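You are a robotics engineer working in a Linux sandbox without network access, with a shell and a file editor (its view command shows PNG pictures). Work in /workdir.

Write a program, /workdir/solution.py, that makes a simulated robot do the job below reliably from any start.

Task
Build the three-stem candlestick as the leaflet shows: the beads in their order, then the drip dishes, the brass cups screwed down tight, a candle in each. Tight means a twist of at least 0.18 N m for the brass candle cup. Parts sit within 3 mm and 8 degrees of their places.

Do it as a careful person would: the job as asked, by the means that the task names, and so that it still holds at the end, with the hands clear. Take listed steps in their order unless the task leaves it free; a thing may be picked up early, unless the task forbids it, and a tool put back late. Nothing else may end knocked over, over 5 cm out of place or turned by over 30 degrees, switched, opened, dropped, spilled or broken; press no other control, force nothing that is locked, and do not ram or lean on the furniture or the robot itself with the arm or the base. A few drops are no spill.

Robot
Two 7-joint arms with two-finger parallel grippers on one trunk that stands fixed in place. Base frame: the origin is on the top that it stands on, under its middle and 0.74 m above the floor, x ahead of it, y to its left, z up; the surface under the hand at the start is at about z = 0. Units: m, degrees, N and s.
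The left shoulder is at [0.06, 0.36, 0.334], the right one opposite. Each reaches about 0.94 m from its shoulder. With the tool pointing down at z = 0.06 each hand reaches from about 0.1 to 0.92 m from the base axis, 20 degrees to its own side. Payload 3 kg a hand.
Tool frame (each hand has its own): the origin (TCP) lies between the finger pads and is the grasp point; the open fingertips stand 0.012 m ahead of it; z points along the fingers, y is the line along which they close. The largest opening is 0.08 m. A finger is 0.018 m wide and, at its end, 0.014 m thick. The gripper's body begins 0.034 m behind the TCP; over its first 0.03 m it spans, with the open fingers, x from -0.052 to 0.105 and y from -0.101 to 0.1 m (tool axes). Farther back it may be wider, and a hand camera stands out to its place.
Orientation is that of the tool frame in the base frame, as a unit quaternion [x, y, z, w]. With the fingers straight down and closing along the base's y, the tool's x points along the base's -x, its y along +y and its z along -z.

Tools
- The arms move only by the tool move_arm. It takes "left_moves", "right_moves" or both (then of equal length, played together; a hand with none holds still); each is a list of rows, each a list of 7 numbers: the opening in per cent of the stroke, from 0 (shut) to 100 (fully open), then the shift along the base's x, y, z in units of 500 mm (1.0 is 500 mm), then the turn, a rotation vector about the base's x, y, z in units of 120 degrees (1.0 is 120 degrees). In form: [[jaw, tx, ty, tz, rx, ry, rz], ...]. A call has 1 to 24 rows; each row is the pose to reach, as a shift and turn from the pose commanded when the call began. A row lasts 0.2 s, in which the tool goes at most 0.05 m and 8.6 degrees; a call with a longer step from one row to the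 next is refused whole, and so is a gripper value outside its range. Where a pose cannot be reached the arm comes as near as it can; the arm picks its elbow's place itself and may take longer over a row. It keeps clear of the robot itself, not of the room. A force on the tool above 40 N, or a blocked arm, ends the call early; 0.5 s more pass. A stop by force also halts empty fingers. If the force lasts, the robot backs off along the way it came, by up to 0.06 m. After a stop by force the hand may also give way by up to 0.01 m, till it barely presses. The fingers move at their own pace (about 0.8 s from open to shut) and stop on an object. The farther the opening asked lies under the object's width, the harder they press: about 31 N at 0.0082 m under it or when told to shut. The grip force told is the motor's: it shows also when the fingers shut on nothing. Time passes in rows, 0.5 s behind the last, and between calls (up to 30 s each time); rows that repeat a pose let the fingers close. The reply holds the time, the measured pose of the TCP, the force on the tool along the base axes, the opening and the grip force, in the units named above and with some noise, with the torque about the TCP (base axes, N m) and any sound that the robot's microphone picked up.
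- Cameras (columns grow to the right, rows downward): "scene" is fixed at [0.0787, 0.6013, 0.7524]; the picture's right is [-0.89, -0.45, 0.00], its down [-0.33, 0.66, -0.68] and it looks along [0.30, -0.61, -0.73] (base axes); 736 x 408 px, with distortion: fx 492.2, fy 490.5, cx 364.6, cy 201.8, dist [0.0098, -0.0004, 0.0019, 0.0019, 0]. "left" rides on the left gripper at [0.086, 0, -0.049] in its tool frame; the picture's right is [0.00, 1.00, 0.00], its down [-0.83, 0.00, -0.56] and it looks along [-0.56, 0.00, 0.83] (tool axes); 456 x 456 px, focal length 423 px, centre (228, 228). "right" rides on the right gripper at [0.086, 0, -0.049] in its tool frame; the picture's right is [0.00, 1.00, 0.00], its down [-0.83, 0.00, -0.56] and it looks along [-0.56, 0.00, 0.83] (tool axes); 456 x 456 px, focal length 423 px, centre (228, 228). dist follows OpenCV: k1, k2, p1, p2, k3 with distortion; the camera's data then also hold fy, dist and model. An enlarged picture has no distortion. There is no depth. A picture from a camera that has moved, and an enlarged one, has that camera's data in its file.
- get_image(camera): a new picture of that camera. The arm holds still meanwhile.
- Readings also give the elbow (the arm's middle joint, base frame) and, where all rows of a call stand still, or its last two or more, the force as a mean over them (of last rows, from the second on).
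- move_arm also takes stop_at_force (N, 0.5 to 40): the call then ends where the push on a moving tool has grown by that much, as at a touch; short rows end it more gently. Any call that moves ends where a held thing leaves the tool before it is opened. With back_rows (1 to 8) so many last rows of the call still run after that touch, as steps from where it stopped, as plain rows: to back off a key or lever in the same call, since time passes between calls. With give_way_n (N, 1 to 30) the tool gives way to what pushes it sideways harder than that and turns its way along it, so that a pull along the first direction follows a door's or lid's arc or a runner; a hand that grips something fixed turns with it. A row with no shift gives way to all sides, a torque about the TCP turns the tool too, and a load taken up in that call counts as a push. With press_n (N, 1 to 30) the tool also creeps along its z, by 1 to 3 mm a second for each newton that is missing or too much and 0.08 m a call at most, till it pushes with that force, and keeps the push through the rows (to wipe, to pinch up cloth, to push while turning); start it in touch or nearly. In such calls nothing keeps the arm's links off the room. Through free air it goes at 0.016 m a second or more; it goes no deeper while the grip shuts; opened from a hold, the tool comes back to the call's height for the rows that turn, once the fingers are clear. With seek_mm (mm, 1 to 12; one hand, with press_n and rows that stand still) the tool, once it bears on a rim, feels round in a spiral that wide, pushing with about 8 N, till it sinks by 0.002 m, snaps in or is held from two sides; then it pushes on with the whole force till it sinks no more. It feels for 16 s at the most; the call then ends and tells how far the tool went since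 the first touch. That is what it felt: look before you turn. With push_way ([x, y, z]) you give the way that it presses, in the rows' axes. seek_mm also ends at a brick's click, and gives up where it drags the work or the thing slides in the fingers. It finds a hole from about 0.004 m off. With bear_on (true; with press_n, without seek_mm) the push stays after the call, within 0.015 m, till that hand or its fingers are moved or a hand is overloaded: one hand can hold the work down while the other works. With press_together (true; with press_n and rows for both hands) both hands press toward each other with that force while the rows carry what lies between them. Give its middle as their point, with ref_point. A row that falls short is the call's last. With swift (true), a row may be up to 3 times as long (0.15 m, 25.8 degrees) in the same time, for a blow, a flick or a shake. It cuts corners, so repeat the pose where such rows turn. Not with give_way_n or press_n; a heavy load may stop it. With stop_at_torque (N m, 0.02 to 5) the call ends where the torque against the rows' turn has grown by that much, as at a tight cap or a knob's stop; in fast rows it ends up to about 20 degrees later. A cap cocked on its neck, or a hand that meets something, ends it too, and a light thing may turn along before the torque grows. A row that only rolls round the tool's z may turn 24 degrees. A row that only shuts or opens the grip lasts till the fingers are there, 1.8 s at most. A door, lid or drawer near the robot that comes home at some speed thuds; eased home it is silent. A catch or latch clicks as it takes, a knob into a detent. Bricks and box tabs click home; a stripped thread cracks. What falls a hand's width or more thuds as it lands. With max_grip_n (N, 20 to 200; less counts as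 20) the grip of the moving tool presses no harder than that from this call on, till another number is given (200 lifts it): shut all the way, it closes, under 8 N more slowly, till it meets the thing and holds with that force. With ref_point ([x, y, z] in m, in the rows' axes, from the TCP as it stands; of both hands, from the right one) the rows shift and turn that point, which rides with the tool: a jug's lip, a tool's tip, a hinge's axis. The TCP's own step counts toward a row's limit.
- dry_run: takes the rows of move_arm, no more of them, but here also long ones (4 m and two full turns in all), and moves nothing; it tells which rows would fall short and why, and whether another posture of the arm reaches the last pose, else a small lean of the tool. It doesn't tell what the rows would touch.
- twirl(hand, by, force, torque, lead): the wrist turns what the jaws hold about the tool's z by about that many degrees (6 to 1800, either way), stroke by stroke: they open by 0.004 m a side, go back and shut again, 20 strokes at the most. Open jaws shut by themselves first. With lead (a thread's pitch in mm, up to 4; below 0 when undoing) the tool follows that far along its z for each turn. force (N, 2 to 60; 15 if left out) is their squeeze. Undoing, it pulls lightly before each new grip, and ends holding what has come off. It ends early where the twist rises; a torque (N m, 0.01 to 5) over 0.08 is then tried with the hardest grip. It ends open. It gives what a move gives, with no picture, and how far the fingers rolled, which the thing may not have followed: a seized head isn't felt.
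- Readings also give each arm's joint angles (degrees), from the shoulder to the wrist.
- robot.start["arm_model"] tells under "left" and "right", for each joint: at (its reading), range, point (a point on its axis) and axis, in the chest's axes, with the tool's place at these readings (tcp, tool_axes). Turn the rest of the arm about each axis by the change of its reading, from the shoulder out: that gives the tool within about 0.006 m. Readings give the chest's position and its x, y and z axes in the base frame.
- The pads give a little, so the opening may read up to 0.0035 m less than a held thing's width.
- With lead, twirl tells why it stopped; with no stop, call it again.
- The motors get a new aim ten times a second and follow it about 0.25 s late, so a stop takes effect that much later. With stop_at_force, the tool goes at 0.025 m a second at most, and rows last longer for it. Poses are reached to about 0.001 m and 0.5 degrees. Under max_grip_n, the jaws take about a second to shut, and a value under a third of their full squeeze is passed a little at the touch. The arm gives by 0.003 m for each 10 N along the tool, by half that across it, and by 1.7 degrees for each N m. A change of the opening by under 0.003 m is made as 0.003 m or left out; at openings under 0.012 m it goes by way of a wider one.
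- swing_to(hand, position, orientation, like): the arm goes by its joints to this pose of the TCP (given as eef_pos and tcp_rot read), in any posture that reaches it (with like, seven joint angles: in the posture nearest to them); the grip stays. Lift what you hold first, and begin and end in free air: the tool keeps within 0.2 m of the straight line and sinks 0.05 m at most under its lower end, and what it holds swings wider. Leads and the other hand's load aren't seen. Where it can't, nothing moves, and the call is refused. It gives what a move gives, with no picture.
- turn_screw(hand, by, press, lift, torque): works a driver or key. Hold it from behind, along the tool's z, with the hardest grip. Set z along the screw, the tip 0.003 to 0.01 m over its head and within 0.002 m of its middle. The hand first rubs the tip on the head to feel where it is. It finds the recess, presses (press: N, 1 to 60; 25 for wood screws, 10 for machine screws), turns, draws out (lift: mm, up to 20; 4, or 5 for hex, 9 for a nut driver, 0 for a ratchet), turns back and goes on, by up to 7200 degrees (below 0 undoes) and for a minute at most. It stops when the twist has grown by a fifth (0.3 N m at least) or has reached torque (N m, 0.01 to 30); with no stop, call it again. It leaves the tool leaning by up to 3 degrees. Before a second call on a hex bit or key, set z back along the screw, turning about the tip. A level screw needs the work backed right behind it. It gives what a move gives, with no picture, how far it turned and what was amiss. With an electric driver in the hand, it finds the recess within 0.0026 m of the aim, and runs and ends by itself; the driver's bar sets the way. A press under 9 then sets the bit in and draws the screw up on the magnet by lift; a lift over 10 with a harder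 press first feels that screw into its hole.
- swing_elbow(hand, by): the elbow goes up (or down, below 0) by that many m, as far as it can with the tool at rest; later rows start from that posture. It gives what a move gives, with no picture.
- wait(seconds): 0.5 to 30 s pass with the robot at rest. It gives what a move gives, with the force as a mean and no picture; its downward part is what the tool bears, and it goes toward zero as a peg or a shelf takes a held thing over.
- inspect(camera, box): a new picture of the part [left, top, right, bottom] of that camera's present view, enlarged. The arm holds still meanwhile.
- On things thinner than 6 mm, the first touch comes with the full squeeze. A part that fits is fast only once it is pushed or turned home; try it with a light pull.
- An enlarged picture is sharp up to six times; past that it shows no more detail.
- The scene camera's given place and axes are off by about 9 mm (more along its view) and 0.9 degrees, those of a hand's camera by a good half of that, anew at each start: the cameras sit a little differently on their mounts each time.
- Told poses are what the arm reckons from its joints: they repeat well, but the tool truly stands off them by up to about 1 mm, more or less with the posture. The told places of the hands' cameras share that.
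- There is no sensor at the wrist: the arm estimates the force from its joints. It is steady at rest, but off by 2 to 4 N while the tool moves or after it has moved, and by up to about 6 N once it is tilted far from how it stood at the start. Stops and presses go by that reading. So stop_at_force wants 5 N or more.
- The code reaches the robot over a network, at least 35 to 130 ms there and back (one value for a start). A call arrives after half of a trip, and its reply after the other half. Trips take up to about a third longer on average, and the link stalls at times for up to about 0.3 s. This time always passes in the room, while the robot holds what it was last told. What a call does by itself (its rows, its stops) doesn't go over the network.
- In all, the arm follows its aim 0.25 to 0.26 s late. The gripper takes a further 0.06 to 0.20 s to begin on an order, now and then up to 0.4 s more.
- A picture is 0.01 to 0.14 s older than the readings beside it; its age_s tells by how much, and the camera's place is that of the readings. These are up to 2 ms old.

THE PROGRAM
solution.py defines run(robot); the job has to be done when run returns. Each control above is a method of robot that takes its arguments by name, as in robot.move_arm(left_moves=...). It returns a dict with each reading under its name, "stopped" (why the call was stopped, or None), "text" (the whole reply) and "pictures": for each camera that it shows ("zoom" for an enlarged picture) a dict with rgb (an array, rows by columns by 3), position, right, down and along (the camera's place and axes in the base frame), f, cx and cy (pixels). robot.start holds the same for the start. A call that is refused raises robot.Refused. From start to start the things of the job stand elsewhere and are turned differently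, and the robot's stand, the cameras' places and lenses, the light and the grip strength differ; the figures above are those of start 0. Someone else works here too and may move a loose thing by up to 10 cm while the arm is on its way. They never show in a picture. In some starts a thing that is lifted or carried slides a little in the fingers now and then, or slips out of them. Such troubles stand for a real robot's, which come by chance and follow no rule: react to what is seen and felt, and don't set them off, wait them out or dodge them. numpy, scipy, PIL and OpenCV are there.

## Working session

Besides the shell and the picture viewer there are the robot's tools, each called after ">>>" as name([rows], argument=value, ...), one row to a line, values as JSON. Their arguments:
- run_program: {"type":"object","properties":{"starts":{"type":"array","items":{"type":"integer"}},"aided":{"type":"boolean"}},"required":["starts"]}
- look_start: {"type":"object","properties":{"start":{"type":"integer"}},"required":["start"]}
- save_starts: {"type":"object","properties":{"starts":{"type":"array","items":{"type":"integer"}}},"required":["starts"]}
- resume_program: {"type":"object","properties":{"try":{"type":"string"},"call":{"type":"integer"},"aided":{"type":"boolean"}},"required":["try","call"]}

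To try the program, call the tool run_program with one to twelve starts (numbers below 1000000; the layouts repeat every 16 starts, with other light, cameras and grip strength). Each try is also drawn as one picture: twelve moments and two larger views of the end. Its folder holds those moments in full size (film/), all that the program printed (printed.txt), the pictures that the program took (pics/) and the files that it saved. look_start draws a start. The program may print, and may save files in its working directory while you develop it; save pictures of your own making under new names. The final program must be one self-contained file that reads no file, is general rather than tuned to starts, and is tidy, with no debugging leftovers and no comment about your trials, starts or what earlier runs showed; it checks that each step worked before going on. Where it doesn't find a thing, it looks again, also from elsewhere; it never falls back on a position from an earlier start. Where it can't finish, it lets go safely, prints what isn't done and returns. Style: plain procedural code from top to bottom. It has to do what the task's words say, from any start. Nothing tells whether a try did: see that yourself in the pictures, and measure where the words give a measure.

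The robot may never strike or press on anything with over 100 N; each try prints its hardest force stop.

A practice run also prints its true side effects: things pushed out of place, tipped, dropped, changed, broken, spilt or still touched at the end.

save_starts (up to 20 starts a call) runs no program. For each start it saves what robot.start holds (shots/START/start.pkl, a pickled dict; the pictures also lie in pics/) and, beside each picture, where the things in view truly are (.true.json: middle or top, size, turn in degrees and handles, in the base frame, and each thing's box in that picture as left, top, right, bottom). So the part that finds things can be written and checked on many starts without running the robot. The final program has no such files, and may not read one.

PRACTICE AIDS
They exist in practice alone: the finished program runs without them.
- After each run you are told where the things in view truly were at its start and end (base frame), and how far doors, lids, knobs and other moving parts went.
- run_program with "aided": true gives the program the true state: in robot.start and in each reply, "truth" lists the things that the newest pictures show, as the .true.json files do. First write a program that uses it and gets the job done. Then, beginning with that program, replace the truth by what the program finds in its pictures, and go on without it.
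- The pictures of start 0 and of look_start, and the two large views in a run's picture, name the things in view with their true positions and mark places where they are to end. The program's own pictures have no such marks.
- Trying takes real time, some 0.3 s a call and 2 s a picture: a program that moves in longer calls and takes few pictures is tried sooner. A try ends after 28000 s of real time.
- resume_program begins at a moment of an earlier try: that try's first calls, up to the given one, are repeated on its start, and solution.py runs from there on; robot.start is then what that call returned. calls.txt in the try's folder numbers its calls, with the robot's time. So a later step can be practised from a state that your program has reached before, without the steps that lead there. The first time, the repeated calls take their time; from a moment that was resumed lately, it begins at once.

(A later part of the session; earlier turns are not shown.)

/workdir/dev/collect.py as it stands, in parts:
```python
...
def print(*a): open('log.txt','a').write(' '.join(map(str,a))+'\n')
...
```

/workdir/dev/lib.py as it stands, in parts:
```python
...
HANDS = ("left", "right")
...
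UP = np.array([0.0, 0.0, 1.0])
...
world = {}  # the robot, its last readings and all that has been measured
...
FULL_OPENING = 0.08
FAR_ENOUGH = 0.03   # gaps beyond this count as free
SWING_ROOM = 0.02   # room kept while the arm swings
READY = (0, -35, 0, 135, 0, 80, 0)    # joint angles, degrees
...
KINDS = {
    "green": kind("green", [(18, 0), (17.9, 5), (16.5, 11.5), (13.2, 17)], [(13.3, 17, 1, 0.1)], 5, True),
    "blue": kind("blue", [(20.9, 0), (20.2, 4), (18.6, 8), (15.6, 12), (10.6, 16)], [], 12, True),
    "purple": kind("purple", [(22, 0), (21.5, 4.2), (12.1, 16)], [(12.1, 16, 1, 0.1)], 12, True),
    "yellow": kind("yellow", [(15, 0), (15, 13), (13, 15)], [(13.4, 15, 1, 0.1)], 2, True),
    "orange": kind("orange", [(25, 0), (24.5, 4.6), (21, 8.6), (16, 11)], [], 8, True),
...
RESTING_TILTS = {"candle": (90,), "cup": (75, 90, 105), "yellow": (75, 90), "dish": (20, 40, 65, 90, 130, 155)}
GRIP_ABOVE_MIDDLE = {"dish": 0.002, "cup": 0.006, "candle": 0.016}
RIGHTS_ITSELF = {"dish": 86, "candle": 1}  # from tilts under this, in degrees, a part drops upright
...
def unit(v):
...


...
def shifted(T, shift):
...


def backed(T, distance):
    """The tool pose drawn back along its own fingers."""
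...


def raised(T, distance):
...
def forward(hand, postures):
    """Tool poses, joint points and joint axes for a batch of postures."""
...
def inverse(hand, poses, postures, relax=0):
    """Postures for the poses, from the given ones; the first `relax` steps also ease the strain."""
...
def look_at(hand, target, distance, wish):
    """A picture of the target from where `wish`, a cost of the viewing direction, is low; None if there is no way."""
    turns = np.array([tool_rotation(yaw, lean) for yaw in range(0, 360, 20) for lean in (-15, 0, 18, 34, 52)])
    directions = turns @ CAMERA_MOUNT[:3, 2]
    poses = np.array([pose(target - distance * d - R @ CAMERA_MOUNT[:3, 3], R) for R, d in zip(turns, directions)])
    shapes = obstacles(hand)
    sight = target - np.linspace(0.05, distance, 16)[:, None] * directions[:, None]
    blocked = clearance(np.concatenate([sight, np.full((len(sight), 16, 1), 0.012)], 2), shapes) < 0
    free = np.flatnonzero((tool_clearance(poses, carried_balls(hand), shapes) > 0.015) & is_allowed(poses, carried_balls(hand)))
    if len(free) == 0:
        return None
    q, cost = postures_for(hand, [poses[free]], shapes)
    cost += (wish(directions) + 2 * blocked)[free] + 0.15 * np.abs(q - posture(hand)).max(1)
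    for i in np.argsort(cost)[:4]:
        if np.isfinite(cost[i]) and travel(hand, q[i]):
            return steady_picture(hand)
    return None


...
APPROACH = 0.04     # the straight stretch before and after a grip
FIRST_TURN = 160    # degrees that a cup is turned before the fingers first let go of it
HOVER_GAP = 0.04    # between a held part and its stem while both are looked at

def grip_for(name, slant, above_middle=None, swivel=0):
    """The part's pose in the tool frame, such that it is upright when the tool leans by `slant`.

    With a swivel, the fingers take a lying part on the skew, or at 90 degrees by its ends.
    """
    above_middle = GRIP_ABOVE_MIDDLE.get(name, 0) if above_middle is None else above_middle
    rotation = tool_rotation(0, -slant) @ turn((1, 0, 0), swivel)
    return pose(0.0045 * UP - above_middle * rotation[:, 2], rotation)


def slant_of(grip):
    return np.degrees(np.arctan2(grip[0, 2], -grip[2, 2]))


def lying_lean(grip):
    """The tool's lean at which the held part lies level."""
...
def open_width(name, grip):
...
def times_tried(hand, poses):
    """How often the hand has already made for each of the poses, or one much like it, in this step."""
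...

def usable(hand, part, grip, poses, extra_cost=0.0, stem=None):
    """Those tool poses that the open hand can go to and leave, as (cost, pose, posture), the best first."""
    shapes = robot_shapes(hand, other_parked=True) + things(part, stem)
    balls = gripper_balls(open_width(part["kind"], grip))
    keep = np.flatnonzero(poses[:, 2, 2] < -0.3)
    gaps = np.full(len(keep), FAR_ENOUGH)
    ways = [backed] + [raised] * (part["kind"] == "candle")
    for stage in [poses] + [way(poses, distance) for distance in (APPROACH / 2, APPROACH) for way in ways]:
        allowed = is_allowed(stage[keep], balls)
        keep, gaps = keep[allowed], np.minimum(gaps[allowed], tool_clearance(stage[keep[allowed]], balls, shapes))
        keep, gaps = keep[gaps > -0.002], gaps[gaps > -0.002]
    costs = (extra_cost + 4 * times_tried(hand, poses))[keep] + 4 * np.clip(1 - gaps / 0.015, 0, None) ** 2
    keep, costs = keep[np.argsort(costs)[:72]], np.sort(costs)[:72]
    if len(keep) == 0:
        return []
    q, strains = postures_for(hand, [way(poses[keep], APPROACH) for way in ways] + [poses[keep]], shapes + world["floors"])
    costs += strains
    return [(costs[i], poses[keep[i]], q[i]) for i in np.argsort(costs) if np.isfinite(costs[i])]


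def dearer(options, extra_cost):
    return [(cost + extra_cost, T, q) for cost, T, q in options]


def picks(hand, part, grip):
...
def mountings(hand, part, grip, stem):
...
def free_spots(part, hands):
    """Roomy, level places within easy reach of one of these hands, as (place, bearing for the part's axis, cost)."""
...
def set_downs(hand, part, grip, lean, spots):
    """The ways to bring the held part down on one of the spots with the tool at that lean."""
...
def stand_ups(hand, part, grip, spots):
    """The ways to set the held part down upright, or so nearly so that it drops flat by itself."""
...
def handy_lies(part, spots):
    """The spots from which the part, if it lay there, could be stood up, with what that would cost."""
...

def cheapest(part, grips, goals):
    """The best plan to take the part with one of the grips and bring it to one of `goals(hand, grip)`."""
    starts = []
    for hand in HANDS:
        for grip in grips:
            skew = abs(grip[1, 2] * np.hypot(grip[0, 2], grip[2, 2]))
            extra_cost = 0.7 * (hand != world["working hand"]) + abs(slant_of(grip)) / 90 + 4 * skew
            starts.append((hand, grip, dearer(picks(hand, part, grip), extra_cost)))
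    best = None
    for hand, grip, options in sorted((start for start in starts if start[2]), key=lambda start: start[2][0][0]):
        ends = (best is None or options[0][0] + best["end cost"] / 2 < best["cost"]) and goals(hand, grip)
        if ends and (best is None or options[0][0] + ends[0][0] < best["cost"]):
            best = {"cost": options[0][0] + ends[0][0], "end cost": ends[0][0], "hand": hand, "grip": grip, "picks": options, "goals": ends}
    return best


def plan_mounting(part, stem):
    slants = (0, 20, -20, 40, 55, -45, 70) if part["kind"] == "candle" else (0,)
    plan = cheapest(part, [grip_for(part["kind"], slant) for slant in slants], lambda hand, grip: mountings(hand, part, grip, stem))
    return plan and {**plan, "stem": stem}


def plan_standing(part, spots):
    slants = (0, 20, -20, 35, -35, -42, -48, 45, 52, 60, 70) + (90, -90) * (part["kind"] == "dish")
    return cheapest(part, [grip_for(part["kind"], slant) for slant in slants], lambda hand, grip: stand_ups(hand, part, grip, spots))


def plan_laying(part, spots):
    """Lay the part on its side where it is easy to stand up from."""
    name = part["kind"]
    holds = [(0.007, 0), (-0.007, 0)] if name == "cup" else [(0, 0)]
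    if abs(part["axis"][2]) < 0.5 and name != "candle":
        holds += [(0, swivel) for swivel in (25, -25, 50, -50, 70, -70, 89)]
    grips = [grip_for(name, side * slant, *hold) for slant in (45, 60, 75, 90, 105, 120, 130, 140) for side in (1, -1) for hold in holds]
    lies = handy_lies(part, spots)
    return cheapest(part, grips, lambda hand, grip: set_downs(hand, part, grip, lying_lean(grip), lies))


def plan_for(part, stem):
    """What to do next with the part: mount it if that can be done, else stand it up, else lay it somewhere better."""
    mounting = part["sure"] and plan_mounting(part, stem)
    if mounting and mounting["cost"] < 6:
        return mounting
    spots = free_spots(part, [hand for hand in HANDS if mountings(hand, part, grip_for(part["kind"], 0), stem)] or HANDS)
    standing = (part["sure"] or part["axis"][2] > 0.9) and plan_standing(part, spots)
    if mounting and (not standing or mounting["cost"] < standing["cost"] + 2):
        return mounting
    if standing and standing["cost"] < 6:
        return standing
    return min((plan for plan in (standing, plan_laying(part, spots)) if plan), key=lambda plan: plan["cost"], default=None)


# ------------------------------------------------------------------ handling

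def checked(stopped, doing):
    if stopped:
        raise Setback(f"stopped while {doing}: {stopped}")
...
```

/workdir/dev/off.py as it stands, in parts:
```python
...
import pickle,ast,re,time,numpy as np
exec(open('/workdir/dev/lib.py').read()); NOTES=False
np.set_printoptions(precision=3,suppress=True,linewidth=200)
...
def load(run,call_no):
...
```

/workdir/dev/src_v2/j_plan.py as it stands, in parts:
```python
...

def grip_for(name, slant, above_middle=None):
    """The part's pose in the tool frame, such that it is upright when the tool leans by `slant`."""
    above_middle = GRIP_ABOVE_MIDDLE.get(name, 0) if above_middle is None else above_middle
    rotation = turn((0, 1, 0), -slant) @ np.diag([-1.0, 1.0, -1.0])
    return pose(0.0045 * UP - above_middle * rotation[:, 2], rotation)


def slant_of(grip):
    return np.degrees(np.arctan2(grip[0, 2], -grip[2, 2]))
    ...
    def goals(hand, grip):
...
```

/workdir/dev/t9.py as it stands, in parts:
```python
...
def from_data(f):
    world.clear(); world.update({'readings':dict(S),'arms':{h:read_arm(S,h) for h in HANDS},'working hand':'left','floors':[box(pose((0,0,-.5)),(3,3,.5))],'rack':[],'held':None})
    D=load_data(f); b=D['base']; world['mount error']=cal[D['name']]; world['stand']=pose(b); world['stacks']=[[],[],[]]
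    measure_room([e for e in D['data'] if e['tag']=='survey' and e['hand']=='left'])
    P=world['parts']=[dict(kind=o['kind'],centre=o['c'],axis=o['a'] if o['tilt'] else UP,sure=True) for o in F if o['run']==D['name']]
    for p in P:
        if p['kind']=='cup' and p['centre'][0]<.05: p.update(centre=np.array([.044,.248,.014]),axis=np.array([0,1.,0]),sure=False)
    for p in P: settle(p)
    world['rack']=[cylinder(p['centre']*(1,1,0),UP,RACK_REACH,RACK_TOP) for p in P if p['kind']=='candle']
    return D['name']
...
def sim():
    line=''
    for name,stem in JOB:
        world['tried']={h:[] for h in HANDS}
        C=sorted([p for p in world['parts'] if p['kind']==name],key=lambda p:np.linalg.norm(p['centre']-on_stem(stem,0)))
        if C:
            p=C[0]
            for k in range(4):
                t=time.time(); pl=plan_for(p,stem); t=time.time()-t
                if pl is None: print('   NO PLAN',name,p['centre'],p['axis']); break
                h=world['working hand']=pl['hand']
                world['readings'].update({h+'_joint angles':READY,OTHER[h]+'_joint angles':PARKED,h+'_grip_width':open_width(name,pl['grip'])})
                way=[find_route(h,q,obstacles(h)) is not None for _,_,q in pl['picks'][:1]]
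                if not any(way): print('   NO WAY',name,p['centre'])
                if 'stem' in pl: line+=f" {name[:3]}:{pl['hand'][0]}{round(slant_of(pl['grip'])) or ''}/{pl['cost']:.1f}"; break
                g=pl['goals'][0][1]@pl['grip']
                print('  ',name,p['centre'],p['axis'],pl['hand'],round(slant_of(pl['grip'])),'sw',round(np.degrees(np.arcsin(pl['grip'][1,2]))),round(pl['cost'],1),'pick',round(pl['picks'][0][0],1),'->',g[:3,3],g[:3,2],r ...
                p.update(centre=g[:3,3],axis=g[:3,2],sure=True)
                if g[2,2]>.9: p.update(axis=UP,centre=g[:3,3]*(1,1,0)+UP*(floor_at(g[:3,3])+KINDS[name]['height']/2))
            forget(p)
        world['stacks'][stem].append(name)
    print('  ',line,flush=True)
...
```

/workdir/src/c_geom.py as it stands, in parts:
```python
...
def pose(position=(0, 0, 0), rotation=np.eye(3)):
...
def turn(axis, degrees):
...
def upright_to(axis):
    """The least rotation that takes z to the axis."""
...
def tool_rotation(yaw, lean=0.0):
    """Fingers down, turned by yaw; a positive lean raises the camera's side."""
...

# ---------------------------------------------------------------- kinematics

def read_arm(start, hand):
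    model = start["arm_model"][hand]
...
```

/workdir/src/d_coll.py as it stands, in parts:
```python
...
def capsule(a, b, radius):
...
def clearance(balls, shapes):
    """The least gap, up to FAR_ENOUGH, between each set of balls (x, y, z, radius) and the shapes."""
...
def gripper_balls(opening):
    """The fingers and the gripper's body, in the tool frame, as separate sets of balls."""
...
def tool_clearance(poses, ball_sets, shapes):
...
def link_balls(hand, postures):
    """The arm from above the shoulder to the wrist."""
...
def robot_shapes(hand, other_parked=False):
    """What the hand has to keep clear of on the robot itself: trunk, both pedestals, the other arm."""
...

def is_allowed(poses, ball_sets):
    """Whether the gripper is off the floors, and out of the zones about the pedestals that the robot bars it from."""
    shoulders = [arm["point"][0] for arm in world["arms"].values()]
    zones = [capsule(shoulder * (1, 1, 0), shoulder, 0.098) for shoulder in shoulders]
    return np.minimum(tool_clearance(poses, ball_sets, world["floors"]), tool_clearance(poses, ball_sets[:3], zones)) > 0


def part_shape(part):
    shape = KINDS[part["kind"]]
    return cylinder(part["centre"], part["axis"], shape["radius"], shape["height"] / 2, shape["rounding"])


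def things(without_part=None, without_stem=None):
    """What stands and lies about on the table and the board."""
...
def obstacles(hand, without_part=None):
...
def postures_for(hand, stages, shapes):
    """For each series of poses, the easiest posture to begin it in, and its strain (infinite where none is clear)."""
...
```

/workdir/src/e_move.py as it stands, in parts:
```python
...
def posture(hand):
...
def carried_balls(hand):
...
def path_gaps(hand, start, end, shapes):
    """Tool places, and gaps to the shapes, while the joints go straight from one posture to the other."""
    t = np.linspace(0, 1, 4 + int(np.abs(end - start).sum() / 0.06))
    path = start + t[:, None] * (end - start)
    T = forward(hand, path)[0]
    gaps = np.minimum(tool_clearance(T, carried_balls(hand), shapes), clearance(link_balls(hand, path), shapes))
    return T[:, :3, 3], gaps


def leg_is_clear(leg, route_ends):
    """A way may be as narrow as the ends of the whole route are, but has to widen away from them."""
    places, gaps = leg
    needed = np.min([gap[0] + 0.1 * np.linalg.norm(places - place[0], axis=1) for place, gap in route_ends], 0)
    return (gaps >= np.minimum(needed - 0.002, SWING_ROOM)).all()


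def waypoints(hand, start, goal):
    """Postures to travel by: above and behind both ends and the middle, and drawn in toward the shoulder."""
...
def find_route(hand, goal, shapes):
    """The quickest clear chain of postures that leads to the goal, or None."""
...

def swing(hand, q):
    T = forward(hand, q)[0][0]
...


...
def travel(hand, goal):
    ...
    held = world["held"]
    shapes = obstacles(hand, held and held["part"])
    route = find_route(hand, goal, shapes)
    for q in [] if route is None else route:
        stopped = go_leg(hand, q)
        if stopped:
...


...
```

```bash
cd /workdir && cat > dev/ed.py <<'EOF'
def sub(f,a,b,n=1):
    f='/workdir/src/'+f; s=open(f).read(); assert s.count(a)>=1,(f,a)
    if n==1: assert s.count(a)==1,(f,a,s.count(a))
    open(f,'w').write(s.replace(a,b))
def between(f,a,b,new):
    f='/workdir/src/'+f; s=open(f).read(); i=s.index(a); j=s.index(b,i+1) if b else len(s)
    open(f,'w').write(s[:i]+new+s[j:])
EOF
python3 - <<'EOF'
exec(open('/workdir/dev/ed.py').read())
between('d_coll.py','def is_allowed','def part_shape','''def hand_clearance(poses, ball_sets, shapes):
    """As tool_clearance, but also minding the zones about the pedestals from which the robot bars its grippers."""
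    shoulders = [arm["point"][0] for arm in world["arms"].values()]
    zones = [capsule(shoulder * (1, 1, 0), shoulder, 0.097) for shoulder in shoulders]
    return np.minimum(tool_clearance(poses, ball_sets, shapes), tool_clearance(poses, ball_sets[:3], zones))


''')
sub('f_view.py','''np.flatnonzero((tool_clearance(poses, carried_balls(hand), shapes) > 0.015) & is_allowed(poses, carried_balls(hand)))''','''np.flatnonzero(hand_clearance(poses, carried_balls(hand), shapes) > 0.012)''')
sub('e_move.py','''np.minimum(tool_clearance(T, carried_balls(hand), shapes)''','''np.minimum(hand_clearance(T, carried_balls(hand), shapes)''')
sub('b_kinds.py','"dish": 0.002,','"dish": 0.004,')
between('j_plan.py','def grip_for','def slant_of','''def grip_for(name, slant, above_middle=None):
    """The part's pose in the tool frame, such that it is upright when the tool leans by `slant`."""
    above_middle = GRIP_ABOVE_MIDDLE.get(name, 0) if above_middle is None else above_middle
    rotation = tool_rotation(0, -slant)
    return pose(GRIP_DEPTH * UP - above_middle * rotation[:, 2], rotation)


''')
sub('j_plan.py','FIRST_TURN = 160 ','GRIP_DEPTH = 0.0045  # how far ahead of the TCP a part is held\nFIRST_TURN = 160 ')
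between('j_plan.py','def usable','def dearer','''def usable(hand, part, opening, poses, extra_cost=0.0, stem=None):
    """Those tool poses that the open hand can go to and leave, as (cost, pose, posture), the best first."""
    shapes = robot_shapes(hand, other_parked=True) + things(part, stem)
    balls = gripper_balls(opening)
    keep = np.flatnonzero(poses[:, 2, 2] < -0.3)
    keep = keep[tool_clearance(poses[keep], balls, world["floors"]) > 0]
    gaps = np.full(len(keep), FAR_ENOUGH)
    ways = [backed] + [raised] * (part["kind"] == "candle")
    for stage in [poses] + [way(poses, distance) for distance in (APPROACH / 2, APPROACH) for way in ways]:
        gaps = np.minimum(gaps, hand_clearance(stage[keep], balls, shapes))
        keep, gaps = keep[gaps > -0.002], gaps[gaps > -0.002]
    costs = (extra_cost + 4 * times_tried(hand, poses))[keep] + 4 * np.clip(1 - gaps / 0.015, 0, None) ** 2
    keep, costs = keep[np.argsort(costs)[:72]], np.sort(costs)[:72]
    if len(keep) == 0:
        return []
    q, strains = postures_for(hand, [way(poses[keep], APPROACH) for way in ways] + [poses[keep]], shapes + world["floors"])
    costs += strains
    return [(costs[i], poses[keep[i]], q[i]) for i in np.argsort(costs) if np.isfinite(costs[i])]


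''')
sub('j_plan.py','usable(hand, part, grip, ','usable(hand, part, open_width(part["kind"], grip), ',0)
between('j_plan.py','def cheapest','def plan_mounting','''def cheapest(starts, goals):
    """The best plan that begins with one of `starts`, each (hand, grip, picks), and ends at one of `goals(hand, grip)`."""
    starts = [(hand, grip, dearer(options, 0.7 * (hand != world["working hand"]))) for hand, grip, options in starts if options]
    best, least_end = None, np.inf
    for hand, grip, options in sorted(starts, key=lambda start: start[2][0][0]):
        ends = (best is None or options[0][0] + 0.3 + least_end / 2 < best["cost"]) and goals(hand, grip)
        if ends and (best is None or options[0][0] + ends[0][0] < best["cost"]):
            best = {"cost": options[0][0] + ends[0][0], "hand": hand, "grip": grip, "picks": options, "goals": ends}
            least_end = ends[0][0]
    return best


def starts_with(part, slants, above_middle=None):
    grips = [grip_for(part["kind"], slant, above_middle) for slant in slants]
    return [(hand, grip, dearer(picks(hand, part, grip), abs(slant_of(grip)) / 90)) for hand in HANDS for grip in grips]


''')
between('j_plan.py','def plan_mounting',None,'''def plan_mounting(part, stem):
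    slants = (0, 20, -20, 40, 55, -45, 70) if part["kind"] == "candle" else (0,)
    plan = cheapest(starts_with(part, slants), lambda hand, grip: mountings(hand, part, grip, stem))
    return plan and {**plan, "stem": stem}


def plan_standing(part, spots):
    slants = (0, 20, -20, 35, -35, -42, -48, 45, 52, 60, 70) + (90, -90) * (part["kind"] == "dish")
    return cheapest(starts_with(part, slants), lambda hand, grip: stand_ups(hand, part, grip, spots))


def plan_laying(part, spots):
    """Lay a part that stands on its head on its side."""
    lies = handy_lies(part, spots)
    starts = starts_with(part, (130, 140, 150, -130, -140, -150), -0.4 * KINDS[part["kind"]]["height"] / 2)
    return cheapest(starts, lambda hand, grip: set_downs(hand, part, grip, lying_lean(grip), lies))


def plan_shifting(part, spots):
    """Take the part in any way that the hand fits in, and put it down as it lies where it is easier to get at."""
    shape, axis = KINDS[part["kind"]], part["axis"]
    lying = abs(axis[2]) < 0.5
    turns = np.array([tool_rotation(yaw, lean) for yaw in range(0, 360, 4) for lean in range(-36, 53, 4)])
    lengthwise = np.abs(turns[:, :, 1] @ axis)
    opening = min(open_width(part["kind"], pose(rotation=turn((1, 0, 0), 45 * lying))), FULL_OPENING)
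    poses, costs = [], []
    for along in (-1, -0.5, 0, 0.5, 1):
        off_middle = 0.3 * along * shape["height"] * (axis @ turns) * (1, 0, 1)
        poses += [pose(part["centre"], R) @ pose(off - GRIP_DEPTH * UP) for R, off in zip(turns, off_middle)]
        costs += list(along ** 2 + 5 * lengthwise * np.sqrt(1.04 - lengthwise ** 2) + 50 * (lengthwise * shape["height"] > 0.04))
    resting = pose(part["centre"], upright_to(axis))
    starts = [(hand, np.linalg.inv(option[1]) @ resting, [option]) for hand in HANDS
              for option in usable(hand, part, opening, np.array(poses), np.array(costs))[:4]]
    spots = lying and handy_lies(part, spots) or [(place, heading, cost + 6) for place, heading, cost in spots]
    return cheapest(starts, lambda hand, grip: set_downs(hand, part, grip, lean_of(resting @ np.linalg.inv(grip)), spots))


def plan_for(part, stem):
    """What to do next with the part: mount it if that can be done, else stand it up, else move it somewhere better."""
    mounting = part["sure"] and plan_mounting(part, stem)
    if mounting and mounting["cost"] < 5:
        return mounting
    spots = free_spots(part, [hand for hand in HANDS if mountings(hand, part, grip_for(part["kind"], 0), stem)] or HANDS)
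    standing = (part["sure"] or part["axis"][2] > 0.9) and plan_standing(part, spots)
    if mounting and (not standing or mounting["cost"] < standing["cost"] + 2):
        return mounting
    if standing and standing["cost"] < 5:
        return standing
    plans = [standing, plan_shifting(part, spots), part["axis"][2] < -0.5 and plan_laying(part, spots)]
    return min((plan for plan in plans if plan), key=lambda plan: plan["cost"] + 2 * (plan is not standing), default=None)
''')
sub('c_geom.py','''

# ---------------------------------------------------------------- kinematics''','''

def lean_of(T):
    return np.degrees(np.arctan2(T[2, 0], -T[2, 2]))


# ---------------------------------------------------------------- kinematics''')
EOF
dev/build.sh dev/lib.py dev/note.py
python3 - <<'EOF'
exec(open('/workdir/dev/lib.py').read())
print(lean_of(pose(rotation=tool_rotation(33,25))), slant_of(grip_for('cup',40)), (tool_rotation(10,40)@grip_for('cup',40)[:3,2]))
s=open('/workdir/dev/t9.py').read()
s=s.replace("axis=np.array([0,1.,0]),sure=False","axis=np.array([-.19,-.982,0]),sure=True")
s=s.replace("""            p=C[0]
            for k in range(4):
                t=time.time(); pl=plan_for(p,stem); t=time.time()-t
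""","""            for k in range(4):
                t=time.time(); ch=[]
                for p in sorted(C,key=lambda p:-round(p['axis'][2],1)):
                    pl=plan_for(p,stem)
                    if pl:
                        ch.append((pl['cost'],p,pl))
                        if pl['cost']<4: break
                pl=None; t=time.time()-t
                if ch: _,p,pl=min(ch,key=lambda c:c[0])
""")
s=s.replace("""way=[find_route(h,q,obstacles(h)) is not None for _,_,q in pl['picks'][:1]]""","""way=[find_route(h,q,obstacles(h)) is not None for _,_,q in pl['picks'][:1]]
                if not any(way): pickle.dump((dict(world),pl),open(f"/tmp/noway_{name}_{p['centre'][0]:.2f}.pkl",'wb'))""")
s=s.replace("'sw',round(","'lean',round(lean_of(pl['picks'][0][1])),'sw',round(")
open('/workdir/dev/t9.py','w').write(s)
EOF
export OMP_NUM_THREADS=1 OPENBLAS_NUM_THREADS=1; (python3 dev/t9.py 0 > /tmp/t9a.txt 2>&1 & python3 dev/t9.py 1 > /tmp/t9b.txt 2>&1; wait); cat /tmp/t9a.txt /tmp/t9b.txt
```

```text
25.0 40.0 [-3.12811320e-17  1.36559946e-17  1.00000000e+00]
018_start13
   yellow [ 0.47 -0.28  0.01] [ 1.   -0.03  0.  ] left 130 lean 40 sw 26 3.0 pick 2.6 -> [ 0.38 -0.28  0.03] [ 0.77 -0.64  0.  ] 7.4 s
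   yellow [ 0.38 -0.28  0.03] [ 0.77 -0.64  0.  ] right 52 lean -38 sw 0 1.7 pick 1.4 -> [ 0.38 -0.28  0.03] [-0.02  0.03  1.  ] 2.6 s
   NO WAY dish [0.22 0.09 0.02]
   dish [0.16 0.01 0.02] [-0.56  0.    0.83] left -35 lean -1 sw 0 1.5 pick 0.8 -> [0.38 0.22 0.02] [-0.08 -0.03  1.  ] 2.8 s
   NO WAY cup [0.09 0.11 0.01]
   cup [0.09 0.11 0.01] [ 0.05 -1.   -0.  ] left 98 lean 8 sw -1 1.0 pick 0.8 -> [ 0.38 -0.28  0.03] [ 1.  0. -0.] 11.7 s
   cup [ 0.38 -0.28  0.03] [ 1.  0. -0.] left 60 lean -30 sw 0 0.8 pick 0.8 -> [0.4  0.28 0.03] [-0. -0.  1.] 1.3 s
   cup [0.27 0.27 0.03] [1.  0.1 0. ] left -42 lean 48 sw 0 0.8 pick 0.5 -> [0.36 0.28 0.03] [-0.03  0.    1.  ] 1.5 s
   NO WAY cup [0.04 0.25 0.01]
   cup [0.04 0.25 0.01] [-0.19 -0.98  0.  ] right 62 lean -28 sw 1 7.1 pick 7.0 -> [0.32 0.26 0.03] [ 1. -0. -0.] 8.6 s
   cup [0.32 0.26 0.03] [ 1. -0. -0.] right -42 lean 48 sw 0 0.8 pick 0.6 -> [ 0.36 -0.28  0.03] [-0.03  0.    1.  ] 1.4 s
    gre:l/0.0 gre:l/0.4 pur:l/0.6 blu:l/1.0 blu:l/0.6 yel:r/0.4 ora:r/0.1 dis:l/0.8 dis:l/0.7 dis:l/0.5 cup:l/2.2 cup:l/2.7 cup:r/2.6 can:l/0.8 can:l/0.1 can:l/0.1
019_start21
   yellow [ 0.53 -0.37  0.01] [1.   0.06 0.  ] right 70 lean -20 sw 0 3.1 pick 1.6 -> [ 0.39 -0.33  0.03] [-0.09  0.15  0.98] 1.1 s
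   cup [0.23 0.22 0.03] [ 0.14 -0.99 -0.  ] left -42 lean 48 sw 0 0.8 pick 0.6 -> [0.45 0.17 0.03] [-0.03 -0.01  1.  ] 1.4 s
   cup [0.19 0.34 0.01] [-0.92 -0.38 -0.  ] right -118 lean -28 sw 3 3.3 pick 3.1 -> [0.25 0.11 0.03] [-0.5  -0.87  0.  ] 9.4 s
   cup [0.25 0.11 0.03] [-0.5  -0.87  0.  ] left -42 lean 48 sw 0 1.5 pick 1.3 -> [0.45 0.17 0.03] [-0.03 -0.01  1.  ] 1.6 s
    gre:l/0.1 gre:l/0.1 pur:l/0.2 blu:l/0.1 blu:l/0.1 yel:r/0.4 ora:r/0.1 dis:r/0.2 dis:l/0.8 dis:l/1.9 cup:l/2.6 cup:l/2.0 cup:l/2.0 can:l/0.1 can:l/0.1 can:l/0.1
019_start24
   green [ 0.52 -0.23  0.02] [ 0.96 -0.04  0.26] left -79 lean -4 sw -2 3.2 pick 2.3 -> [0.25 0.01 0.03] [-0.17  0.95  0.26] 7.0 s
   green [0.25 0.01 0.03] [-0.17  0.95  0.26] right -20 lean 55 sw 0 1.0 pick 1.0 -> [0.25 0.07 0.03] [-0.  0.  1.] 2.2 s
   yellow [ 0.36 -0.4   0.03] [0. 0. 1.] right -20 lean -20 sw 0 0.3 pick 0.3 -> [ 0.45 -0.37  0.03] [-0. -0.  1.] 2.5 s
   dish [ 0.19 -0.31  0.01] [-0.24  0.    0.97] left -29 lean -16 sw -4 10.2 pick 4.2 -> [0.41 0.07 0.02] [-0.24  0.    0.97] 4.8 s
   cup [0.33 0.22 0.01] [ 0.64  0.77 -0.  ] left -42 lean 48 sw 0 0.8 pick 0.6 -> [0.41 0.11 0.03] [-0.03  0.    1.  ] 1.4 s
    gre:l/0.1 gre:r/0.1 pur:r/0.1 blu:r/0.5 blu:r/0.1 yel:r/0.2 ora:r/0.1 dis:l/0.8 dis:l/0.1 dis:l/0.3 cup:l/2.0 can:l/0.1 can:l/0.1 can:l-20/1.7
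019_start27
   dish [0.21 0.04 0.02] [-0.6 -0.   0.8] left -20 lean 17 sw 0 0.5 pick 0.5 -> [0.43 0.17 0.02] [-0. -0.  1.] 3.4 s
   dish [ 0.18 -0.26  0.01] [0. 0. 1.] left 20 lean 20 sw 0 4.7 pick 4.7 -> [0.41 0.17 0.02] [-0.  0.  1.] 1.6 s
   cup [0.29 0.13 0.03] [ 0.77 -0.64  0.  ] left -74 lean 16 sw 0 0.2 pick 0.1 -> [0.41 0.23 0.03] [1. 0. 0.] 16.5 s
   cup [0.41 0.23 0.03] [1. 0. 0.] left -42 lean 48 sw 0 0.7 pick 0.5 -> [0.41 0.23 0.03] [-0.03  0.    1.  ] 1.3 s
   cup [0.26 0.18 0.03] [ 0.88 -0.47  0.  ] left -48 lean 42 sw 0 1.6 pick 0.6 -> [0.41 0.17 0.03] [-0.13 -0.05  0.99] 1.4 s
   cup [0.16 0.27 0.01] [-0.29 -0.96 -0.  ] left -42 lean 48 sw -23 4.2 pick 4.1 -> [0.37 0.17 0.03] [0.94 0.34 0.  ] 9.6 s
   cup [0.37 0.17 0.03] [0.94 0.34 0.  ] left -42 lean 48 sw 0 0.8 pick 0.5 -> [0.43 0.17 0.03] [-0.03 -0.01  1.  ] 1.2 s
    gre:l/0.1 gre:l/0.1 pur:l/0.0 blu:l/1.4 blu:l/0.1 yel:l/0.7 ora:l/0.5 dis:l/0.1 dis:l/0.1 dis:l/0.3 cup:l/2.1 cup:l/2.1 cup:l/2.0 can:l/0.1 can:l/0.1 can:l/0.1
033_start0
   cup [0.29 0.16 0.03] [-0.44 -0.9   0.  ] right 110 lean 20 sw 12 1.3 pick 1.2 -> [0.41 0.28 0.03] [ 0.94  0.34 -0.  ] 13.3 s
   cup [0.41 0.28 0.03] [ 0.94  0.34 -0.  ] left -42 lean 48 sw 0 1.5 pick 1.2 -> [0.41 0.28 0.03] [-0.03  0.    1.  ] 1.5 s
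   NO WAY cup [0.28 0.2  0.03]
   cup [0.28 0.2  0.03] [-0.98 -0.19  0.  ] right -48 lean 42 sw 0 3.0 pick 2.0 -> [ 0.41 -0.22  0.03] [-0.13  0.05  0.99] 1.6 s
   cup [0.19 0.29 0.01] [-0.52 -0.85  0.  ] right -114 lean -24 sw 71 2.1 pick 1.9 -> [0.17 0.18 0.01] [-0.17 -0.98  0.  ] 6.4 s
   cup [0.17 0.18 0.01] [-0.17 -0.98  0.  ] right 60 lean -30 sw 0 1.9 pick 1.2 -> [ 0.41 -0.22  0.03] [-0.07  0.06  1.  ] 1.9 s
    gre:l/0.1 gre:l/0.2 pur:l/0.2 blu:l/0.5 blu:l/0.1 yel:l/0.1 ora:l/0.5 dis:l/0.7 dis:l/0.2 dis:r/2.0 cup:l/2.2 cup:r/2.1 cup:r/2.1 can:l/0.8 can:l/0.1 can:l/0.1
033_start5
   yellow [ 0.53 -0.37  0.01] [1.   0.07 0.  ] right 70 lean -20 sw 0 3.2 pick 1.6 -> [ 0.39 -0.33  0.03] [-0.09  0.15  0.98] 1.0 s
   cup [0.23 0.22 0.03] [ 0.13 -0.99  0.  ] left -42 lean 48 sw 0 0.8 pick 0.6 -> [0.45 0.17 0.03] [-0.03 -0.01  1.  ] 1.2 s
   cup [0.19 0.34 0.01] [-0.93 -0.37  0.  ] right -118 lean -28 sw 2 2.8 pick 2.6 -> [0.25 0.11 0.03] [-0.5  -0.87  0.  ] 8.5 s
   cup [0.25 0.11 0.03] [-0.5  -0.87  0.  ] left -42 lean 48 sw 0 1.5 pick 1.3 -> [0.45 0.17 0.03] [-0.03 -0.01  1.  ] 1.4 s
    gre:l/0.1 gre:l/0.1 pur:l/0.2 blu:l/0.1 blu:l/0.1 yel:r/0.4 ora:r/0.1 dis:r/0.2 dis:l/0.8 dis:l/1.9 cup:l/2.6 cup:l/2.0 cup:l/2.0 can:l/0.1 can:l/0.1 can:l/0.1
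019_start18
   green [ 0.52 -0.03  0.02] [ 1.   -0.01  0.  ] left -94 lean -4 sw -4 3.0 pick 1.4 -> [0.45 0.26 0.03] [0.5  0.87 0.  ] 8.1 s
   green [0.45 0.26 0.03] [0.5  0.87 0.  ] left -42 lean 48 sw 0 1.3 pick 0.6 -> [0.45 0.26 0.03] [-0.02 -0.03  1.  ] 1.7 s
   blue [0.53 0.16 0.02] [-0.91 -0.01  0.42] left 45 lean -20 sw 0 2.1 pick 1.9 -> [0.13 0.18 0.02] [-0.  0.  1.] 1.9 s
   cup [0.31 0.15 0.03] [ 0.29 -0.96  0.  ] right 126 lean 36 sw 1 0.4 pick 0.2 -> [0.25 0.18 0.03] [-0.5  -0.87  0.  ] 15.0 s
   cup [0.25 0.18 0.03] [-0.5  -0.87  0.  ] right 70 lean -20 sw 0 2.2 pick 0.9 -> [0.15 0.12 0.02] [-0.09 -0.15  0.98] 1.6 s
   cup [0.23 0.29 0.03] [-0.83 -0.56  0.  ] right 122 lean 32 sw -2 0.6 pick 0.3 -> [0.25 0.18 0.03] [-0.5  -0.87  0.  ] 12.6 s
   cup [0.25 0.18 0.03] [-0.5  -0.87  0.  ] right 70 lean -20 sw 0 2.2 pick 0.9 -> [0.15 0.12 0.02] [-0.09 -0.15  0.98] 1.8 s
    gre:l/0.1 gre:l/0.1 pur:l/0.2 blu:l/0.1 blu:r/2.4 yel:r/0.2 ora:r/0.1 dis:r/0.1 dis:r/0.1 dis:l/1.0 cup:r/2.8 cup:r/3.0 cup:r/3.0 can:l/0.8 can:l/0.1 can:l/0.1
019_start23
   purple [0.46 0.16 0.02] [0.81 0.   0.58] left -48 lean 7 sw 0 5.1 pick 4.1 -> [0.36 0.28 0.03] [-0.14  0.    0.99] 9.2 s
   NO WAY dish [0.14 0.15 0.01]
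   cup [ 0.24 -0.01  0.03] [-1.    0.04 -0.  ] left 70 lean -20 sw 0 3.5 pick 2.2 -> [0.36 0.28 0.03] [-0.16 -0.06  0.98] 1.3 s
   cup [0.24 0.28 0.03] [0.08 1.   0.  ] right -118 lean -28 sw -2 0.6 pick 0.3 -> [0.32 0.28 0.03] [0.94 0.34 0.  ] 13.6 s
   cup [0.32 0.28 0.03] [0.94 0.34 0.  ] right 60 lean -30 sw 0 0.8 pick 0.7 -> [ 0.41 -0.28  0.03] [-0.  0.  1.] 1.2 s
   cup [0.09 0.2  0.01] [ 0.18 -0.98  0.  ] right 60 lean -30 sw 0 1.2 pick 1.2 -> [ 0.41 -0.28  0.03] [-0.  0.  1.] 1.5 s
    gre:l/0.2 gre:l/0.2 pur:l/0.7 blu:l/0.1 blu:l/0.5 yel:l/0.1 dis:l/0.3 dis:l/1.3 dis:l/1.6 cup:r/2.8 cup:r/2.2 cup:r/2.2 can:l/0.8 can:l/0.1 can:l/0.1
019_start26
   blue [ 0.52 -0.11  0.02] [0.98 0.05 0.19] left 107 lean 28 sw 1 1.8 pick 0.9 -> [0.45 0.17 0.03] [0.17 0.97 0.19] 8.4 s
   blue [0.45 0.17 0.03] [0.17 0.97 0.19] left -35 lean 44 sw 0 0.6 pick 0.5 -> [0.45 0.17 0.03] [ 0. -0.  1.] 1.6 s
   cup [ 0.31 -0.1   0.03] [ 0.99 -0.14  0.  ] left -102 lean -12 sw 0 0.4 pick 0.1 -> [0.45 0.21 0.03] [0.94 0.34 0.  ] 11.7 s
   cup [0.45 0.21 0.03] [0.94 0.34 0.  ] left 60 lean -30 sw 0 0.8 pick 0.7 -> [0.39 0.23 0.03] [-0. -0.  1.] 1.0 s
   cup [0.24 0.17 0.03] [-0.87  0.48  0.  ] left 130 lean 40 sw 1 0.7 pick 0.1 -> [0.25 0.13 0.03] [ 0.5   0.87 -0.  ] 13.5 s
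   cup [0.25 0.13 0.03] [ 0.5   0.87 -0.  ] left -42 lean 48 sw 0 1.2 pick 0.8 -> [0.45 0.17 0.03] [-0.03 -0.01  1.  ] 1.3 s
   cup [0.15 0.25 0.01] [0.02 1.   0.  ] left 138 lean 48 sw -1 1.7 pick 1.2 -> [0.25 0.13 0.03] [0.5  0.87 0.  ] 9.8 s
   cup [0.25 0.13 0.03] [0.5  0.87 0.  ] left -42 lean 48 sw 0 1.2 pick 0.8 -> [0.45 0.17 0.03] [-0.03 -0.01  1.  ] 1.5 s
    gre:l/0.1 gre:l/0.1 pur:l/0.7 blu:l/0.1 blu:l/0.1 yel:r/0.8 ora:r/0.1 dis:l/0.9 dis:l/0.5 dis:l/0.3 cup:l/2.2 cup:l/2.0 cup:l/2.0 can:l/0.1 can:l/0.1 can:l/0.1
019_start30
   green [0.56 0.23 0.02] [0. 0. 1.] left 35 lean 35 sw 0 0.7 pick 0.6 -> [ 0.45 -0.24  0.03] [-0. -0.  1.] 2.0 s
   yellow [ 0.52 -0.36  0.01] [ 1.   -0.04  0.  ] left -42 lean 48 sw 0 1.8 pick 0.8 -> [0.45 0.2  0.03] [-0.09 -0.08  0.99] 1.8 s
   cup [0.3  0.15 0.03] [-0.22 -0.98  0.  ] left -110 lean -20 sw 2 0.9 pick 0.7 -> [ 0.45 -0.28  0.03] [ 0.94 -0.34  0.  ] 16.9 s
   cup [ 0.45 -0.28  0.03] [ 0.94 -0.34  0.  ] right 60 lean -30 sw 0 1.4 pick 1.4 -> [ 0.45 -0.28  0.03] [-0.  0.  1.] 1.3 s
   cup [0.23 0.2  0.03] [-0.76  0.65  0.  ] right -94 lean -4 sw 0 0.5 pick 0.1 -> [0.37 0.22 0.03] [0.77 0.64 0.  ] 15.1 s
   cup [0.37 0.22 0.03] [0.77 0.64 0.  ] right 60 lean -30 sw 0 1.5 pick 0.7 -> [0.25 0.12 0.03] [-0.02 -0.09  1.  ] 1.4 s
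   cup [0.24 0.31 0.03] [ 0.81  0.59 -0.  ] left -35 lean 55 sw 0 1.2 pick 1.2 -> [0.37 0.22 0.03] [ 0. -0.  1.] 1.9 s
    gre:l/0.1 gre:l/0.1 pur:l/0.2 blu:l/0.1 blu:l/0.1 yel:l/0.1 ora:l/0.7 dis:l/0.1 dis:l/0.4 dis:l/0.4 cup:r/2.1 cup:r/2.0 cup:l/2.3 can:l/0.1 can:l/0.1 can:l/0.1
033_start3
   green [ 0.53 -0.26  0.02] [-1.    0.02  0.  ] right -48 lean 42 sw 0 3.9 pick 2.6 -> [ 0.45 -0.25  0.03] [-0.11  0.09  0.99] 1.4 s
   dish [ 0.2  -0.24  0.01] [-0.37 -0.01  0.93] left -20 lean -1 sw 0 3.2 pick 3.1 -> [0.41 0.17 0.02] [-0. -0.  1.] 1.6 s
   cup [0.19 0.13 0.01] [0.94 0.33 0.  ] left -50 lean 40 sw -1 0.5 pick 0.3 -> [0.25 0.05 0.03] [-0.5  -0.87 -0.  ] 5.9 s
   cup [0.25 0.05 0.03] [-0.5  -0.87 -0.  ] left -42 lean 48 sw 0 0.8 pick 0.5 -> [0.45 0.23 0.03] [-0.03  0.    1.  ] 1.2 s
   cup [0.32 0.23 0.03] [-0.4  -0.92  0.  ] left -48 lean 42 sw 0 1.9 pick 0.9 -> [0.41 0.17 0.03] [-0.13 -0.05  0.99] 1.2 s
   cup [0.37 0.31 0.01] [ 0.39 -0.92  0.  ] left 70 lean -20 sw 0 2.4 pick 1.2 -> [0.35 0.17 0.03] [-0.16 -0.06  0.98] 1.0 s
    gre:l/0.1 gre:r/0.1 pur:r/0.1 blu:r/0.5 blu:r/0.1 yel:r/0.1 ora:r/0.1 dis:r/0.2 dis:r/0.1 dis:l/0.3 cup:l/2.0 cup:l/2.1 cup:l/2.3 can:l/0.1 can:l/0.1 can:l/0.1
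```

```bash
cd /workdir && cat > dev/t22.py <<'EOF'
exec(open('dev/off.py').read())
import glob
for f in sorted(glob.glob('/tmp/noway_*')):
    w,pl=pickle.load(open(f,'rb')); world.clear(); world.update(w); h=pl['hand']; S=obstacles(h); c,T,q=pl['picks'][0]
    t=time.time(); r=find_route(h,q,S); print(f,h,np.degrees(q).round(),T[:3,3],T[:3,2],r is not None,round(time.time()-t,1))
    if r is None:
      nodes=waypoints(h,posture(h),q); ends=[path_gaps(h,x,x,S) for x in nodes[:2]]; print('   end gaps',ends[0][1][0],ends[1][1][0])
      for n in nodes[1:]:
        g=path_gaps(h,n,q,S); a,b=leg_is_clear(g,ends),leg_is_clear(path_gaps(h,nodes[0],n,S),ends)
        if np.linalg.norm(g[0][0]-T[:3,3])<.28: print('   ',np.degrees(n).round(),g[0][0],g[1][0].round(3),g[1].min().round(3),clearance(link_balls(h,n[None]),S).round(3),a,b)
EOF
python3 dev/t22.py
```

```text
/tmp/noway_cup_0.04.pkl right [  67.   35.   19.  121. -104.   11.  102.] [0.042 0.236 0.017] [ 0.082  0.462 -0.883] False 2.5
   end gaps 0.03 0.008415370683293365
    [  67.   35.   19.  121. -104.   11.  102.] [0.039 0.217 0.053] 0.008 0.008 [0.023] True False
    [ 67.  30.  18. 124. -96.   9.  94.] [0.039 0.217 0.083] 0.008 0.008 [0.011] False False
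    [ 66.  24.  19. 128. -83.   8.  82.] [0.039 0.217 0.123] -0.009 -0.009 [-0.009] False False
    [ 62.  15.  24. 133. -59.  10.  61.] [0.039 0.217 0.183] -0.046 -0.046 [-0.046] False False
    [ 52.   1.  39. 137. -22.  16.  31.] [0.039 0.217 0.273] -0.071 -0.073 [-0.071] False False
    [ 66.  20.  19. 133. -91.   8.  91.] [0.032 0.18  0.123] -0.029 -0.029 [-0.007] False False
    [ 85.  -5.   0. 140.   0.  45. 102.] [0.098 0.111 0.236] -0.064 -0.069 [-0.064] False False
/tmp/noway_cup_0.09.pkl left [  56.    9.   11.  163. -138.   -2.  -64.] [0.087 0.114 0.018] [ 0.005 -0.139 -0.99 ] False 1.2
   end gaps 0.03 0.02213270190863984
    [  56.    9.   11.  163. -138.   -2.  -64.] [0.086 0.12  0.057] 0.022 0.022 [0.03] True False
    [  46.  -17.   29.  158. -160.  -31.  -31.] [0.086 0.119 0.187] -0.017 -0.017 [-0.017] False False
    [  43.  -10.   32.  162. -159.  -20.  -32.] [0.086 0.131 0.137] -0.009 -0.009 [-0.009] False False
/tmp/noway_cup_0.28.pkl right [ 77.  33.   0. 120. -80.  39. -43.] [0.268 0.202 0.029] [ 0.657  0.127 -0.743] False 1.9
   end gaps 0.03 0.020039008763819994
    [ 77.  33.   0. 120. -80.  39. -43.] [0.242 0.197 0.058] 0.02 0.02 [0.022] True False
    [ 77.  28.   1. 121. -77.  40. -47.] [0.242 0.197 0.088] 0.013 0.013 [0.02] False False
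    [ 76.  23.   2. 123. -73.  41. -52.] [0.242 0.197 0.128] 0.002 0.002 [0.014] False False
    [ 75.  16.   4. 125. -67.  43. -60.] [0.242 0.197 0.188] 0.002 -0.003 [0.006] False False
    [ 75.   6.   5. 125. -58.  48. -71.] [0.242 0.197 0.278] -0.013 -0.013 [-0.013] False False
    [ 80.  22.   4. 126. -72.  44. -47.] [0.19  0.187 0.118] -0.022 -0.022 [-0.022] False False
    [ 78.  -5.   0. 140.   0.  45. -43.] [0.16  0.102 0.236] -0.033 -0.034 [-0.033] False False
/tmp/noway_dish_0.14.pkl left [  86.    9.  -38.  171. -101.   -6. -207.] [0.136 0.15  0.017] [ 0.  0. -1.] False 0.8
   end gaps 0.03 0.017723512255550317
    [  86.    9.  -38.  171. -101.   -6. -207.] [0.135 0.152 0.05 ] 0.018 0.018 [0.03] True False
/tmp/noway_dish_0.22.pkl left [ 46.   3.  12. 170.  -4.   7. -88.] [0.22  0.09  0.029] [ 0.  0. -1.] False 0.8
   end gaps 0.03 0.020562587209417723
    [ 46.   3.  12. 170.  -4.   7. -88.] [0.22  0.09  0.068] 0.021 0.021 [0.03] True False
    [ 45.  -6.  17. 171.   7.  15. -95.] [0.22  0.09  0.099] 0.024 0.02 [0.03] False False
    [  41.  -17.   22.  171.   15.   25. -101.] [0.22  0.09  0.138] 0.03 0.018 [0.03] False True
    [  42.  -30.   21.  169.   16.   41. -102.] [0.22  0.09  0.198] 0.03 0.015 [0.03] False True
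    [  42.  -42.   18.  162.   14.   60. -102.] [0.22  0.09  0.288] 0.03 0.01 [0.03] False True
    [  42.  -19.   22.  171.   15.   28. -101.] [0.22  0.09  0.148] 0.03 0.017 [0.03] False True
    [ 58. -25.   0. 155.   0.  50. -88.] [0.259 0.041 0.265] 0.03 0.006 [0.03] False True
    [ 58.  -5.   0. 140.   0.  45. -88.] [ 0.31  -0.041  0.236] 0.03 0.001 [0.03] False True
```

```bash
cd /workdir && python3 - <<'EOF'
exec(open('/workdir/dev/ed.py').read())
between('e_move.py','def leg_is_clear','def swing','''def leg_is_clear(leg, route_ends, room):
    """A way may be as narrow as the ends of the whole route are, but has to widen away from them."""
    places, gaps = leg
    needed = np.min([gap[0] + 0.1 * np.linalg.norm(places - place[0], axis=1) for place, gap in route_ends], 0)
    return (gaps >= np.minimum(needed - 0.002, room)).all()


def waypoints(hand, start, goal):
    """Postures to travel by: above, behind and beyond both ends and the middle, and drawn in toward the shoulder."""
    ends = np.array([start, (start + goal) / 2, goal])
    poses = forward(hand, ends)[0]
    outward = unit((poses[:, :3, 3] - world["arms"][hand]["point"][0]) * (1, 1, 0))
    offsets = [raised(poses, rise) for rise in (0.03, 0.07, 0.13, 0.22)] + [backed(poses, 0.08)]
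    offsets += [shifted(poses, by * (way + UP)) for way in (outward, (1.5, 0, 0)) for by in (0.04, 0.1)]
    clear_of_ends, reached = inverse(hand, np.concatenate(offsets), np.tile(ends, (len(offsets), 1)))
    drawn_in = [(q[0] + q[2], lift, 0, elbow, 0, np.radians(180) - lift - elbow, q[6])
                for q in ends for lift, elbow in np.radians([(-35, 135), (-25, 155), (-5, 140)])]
    return np.vstack([start, goal, clear_of_ends[reached], drawn_in])


def find_route(hand, goal, shapes, room):
    """The quickest chain of postures that leads to the goal with that much room, or None."""
    nodes = waypoints(hand, posture(hand), goal)
    places = forward(hand, nodes)[0][:, :3, 3]
    seconds = 0.8 + np.degrees(np.abs(nodes[:, None] - nodes)).max(2) / 42 + 4 * np.linalg.norm(places[:, None] - places, axis=2)
    ends = [path_gaps(hand, q, q, shapes) for q in nodes[:2]]
    settled = {i for i, q in enumerate(nodes) if i > 1 and not leg_is_clear(path_gaps(hand, q, q, shapes), ends, room)}
    queue = [(0, 0, [0])]
    while queue:
        _, spent, chain = heapq.heappop(queue)
        last = chain[-1]
        if last in settled or (last and not leg_is_clear(path_gaps(hand, *nodes[chain[-2:]], shapes), ends, room)):
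            continue
        if last == 1:
            return list(nodes[chain[1:]])
        settled.add(last)
        for other in set(range(len(nodes))) - settled:
            cost = spent + seconds[last, other]
            heapq.heappush(queue, (cost + (other != 1) * seconds[other, 1], cost, chain + [other]))
    return None


''')
sub('e_move.py','''    route = find_route(hand, goal, shapes)
    for q in [] if route is None else route:''','''    route = find_route(hand, goal, shapes, SWING_ROOM) or find_route(hand, goal, shapes, SWING_ROOM / 2.5)
    for q in route or []:''')
EOF
dev/build.sh dev/lib.py dev/note.py
cat > dev/t22.py <<'EOF'
exec(open('dev/off.py').read())
import glob
for f in sorted(glob.glob('/tmp/noway_*')):
    w,pl=pickle.load(open(f,'rb')); world.clear(); world.update(w); h=pl['hand']; S=obstacles(h); c,T,q=pl['picks'][0]
    for room in (.02,.008):
        t=time.time(); r=find_route(h,q,S,room); print(f,h,room,r is not None,round(time.time()-t,1))
        if r:
            for n in r: print('    ',np.degrees(n).round(),forward(h,n)[0][0,:3,3])
            break
t=time.time(); find_route(h,np.radians(READY)+.3,S,.02); print(time.time()-t)
EOF
python3 dev/t22.py
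```

```text
/tmp/noway_cup_0.04.pkl right 0.02 True 1.1
     [ 46.  22.  24. 131. -57.   3.  43.] [0.189 0.217 0.153]
     [ 63.  29.  15. 124. -93.   5.  86.] [0.099 0.217 0.093]
     [  67.   35.   19.  121. -104.   11.  102.] [0.039 0.217 0.053]
/tmp/noway_cup_0.09.pkl left 0.02 True 0.7
     [  72.    4.  -10.  157. -161.  -13.  -45.] [0.146 0.12  0.097]
     [  56.    9.   11.  163. -138.   -2.  -64.] [0.086 0.12  0.057]
/tmp/noway_cup_0.28.pkl right 0.02 False 0.9
/tmp/noway_cup_0.28.pkl right 0.008 True 0.3
     [ 77.  28.   1. 121. -77.  40. -47.] [0.242 0.197 0.088]
     [ 77.  33.   0. 120. -80.  39. -43.] [0.242 0.197 0.058]
/tmp/noway_dish_0.14.pkl left 0.02 False 1.9
/tmp/noway_dish_0.14.pkl left 0.008 True 1.7
     [  48.  -25.    0.  155.    0.   50. -207.] [0.31  0.079 0.265]
     [  86.    9.  -38.  171. -101.   -6. -207.] [0.135 0.152 0.05 ]
/tmp/noway_dish_0.22.pkl left 0.02 False 1.2
/tmp/noway_dish_0.22.pkl left 0.008 True 0.5
     [ 45.  -6.  17. 171.   7.  15. -95.] [0.22  0.09  0.099]
     [ 46.   3.  12. 170.  -4.   7. -88.] [0.22  0.09  0.068]
0.2220444679260254
```

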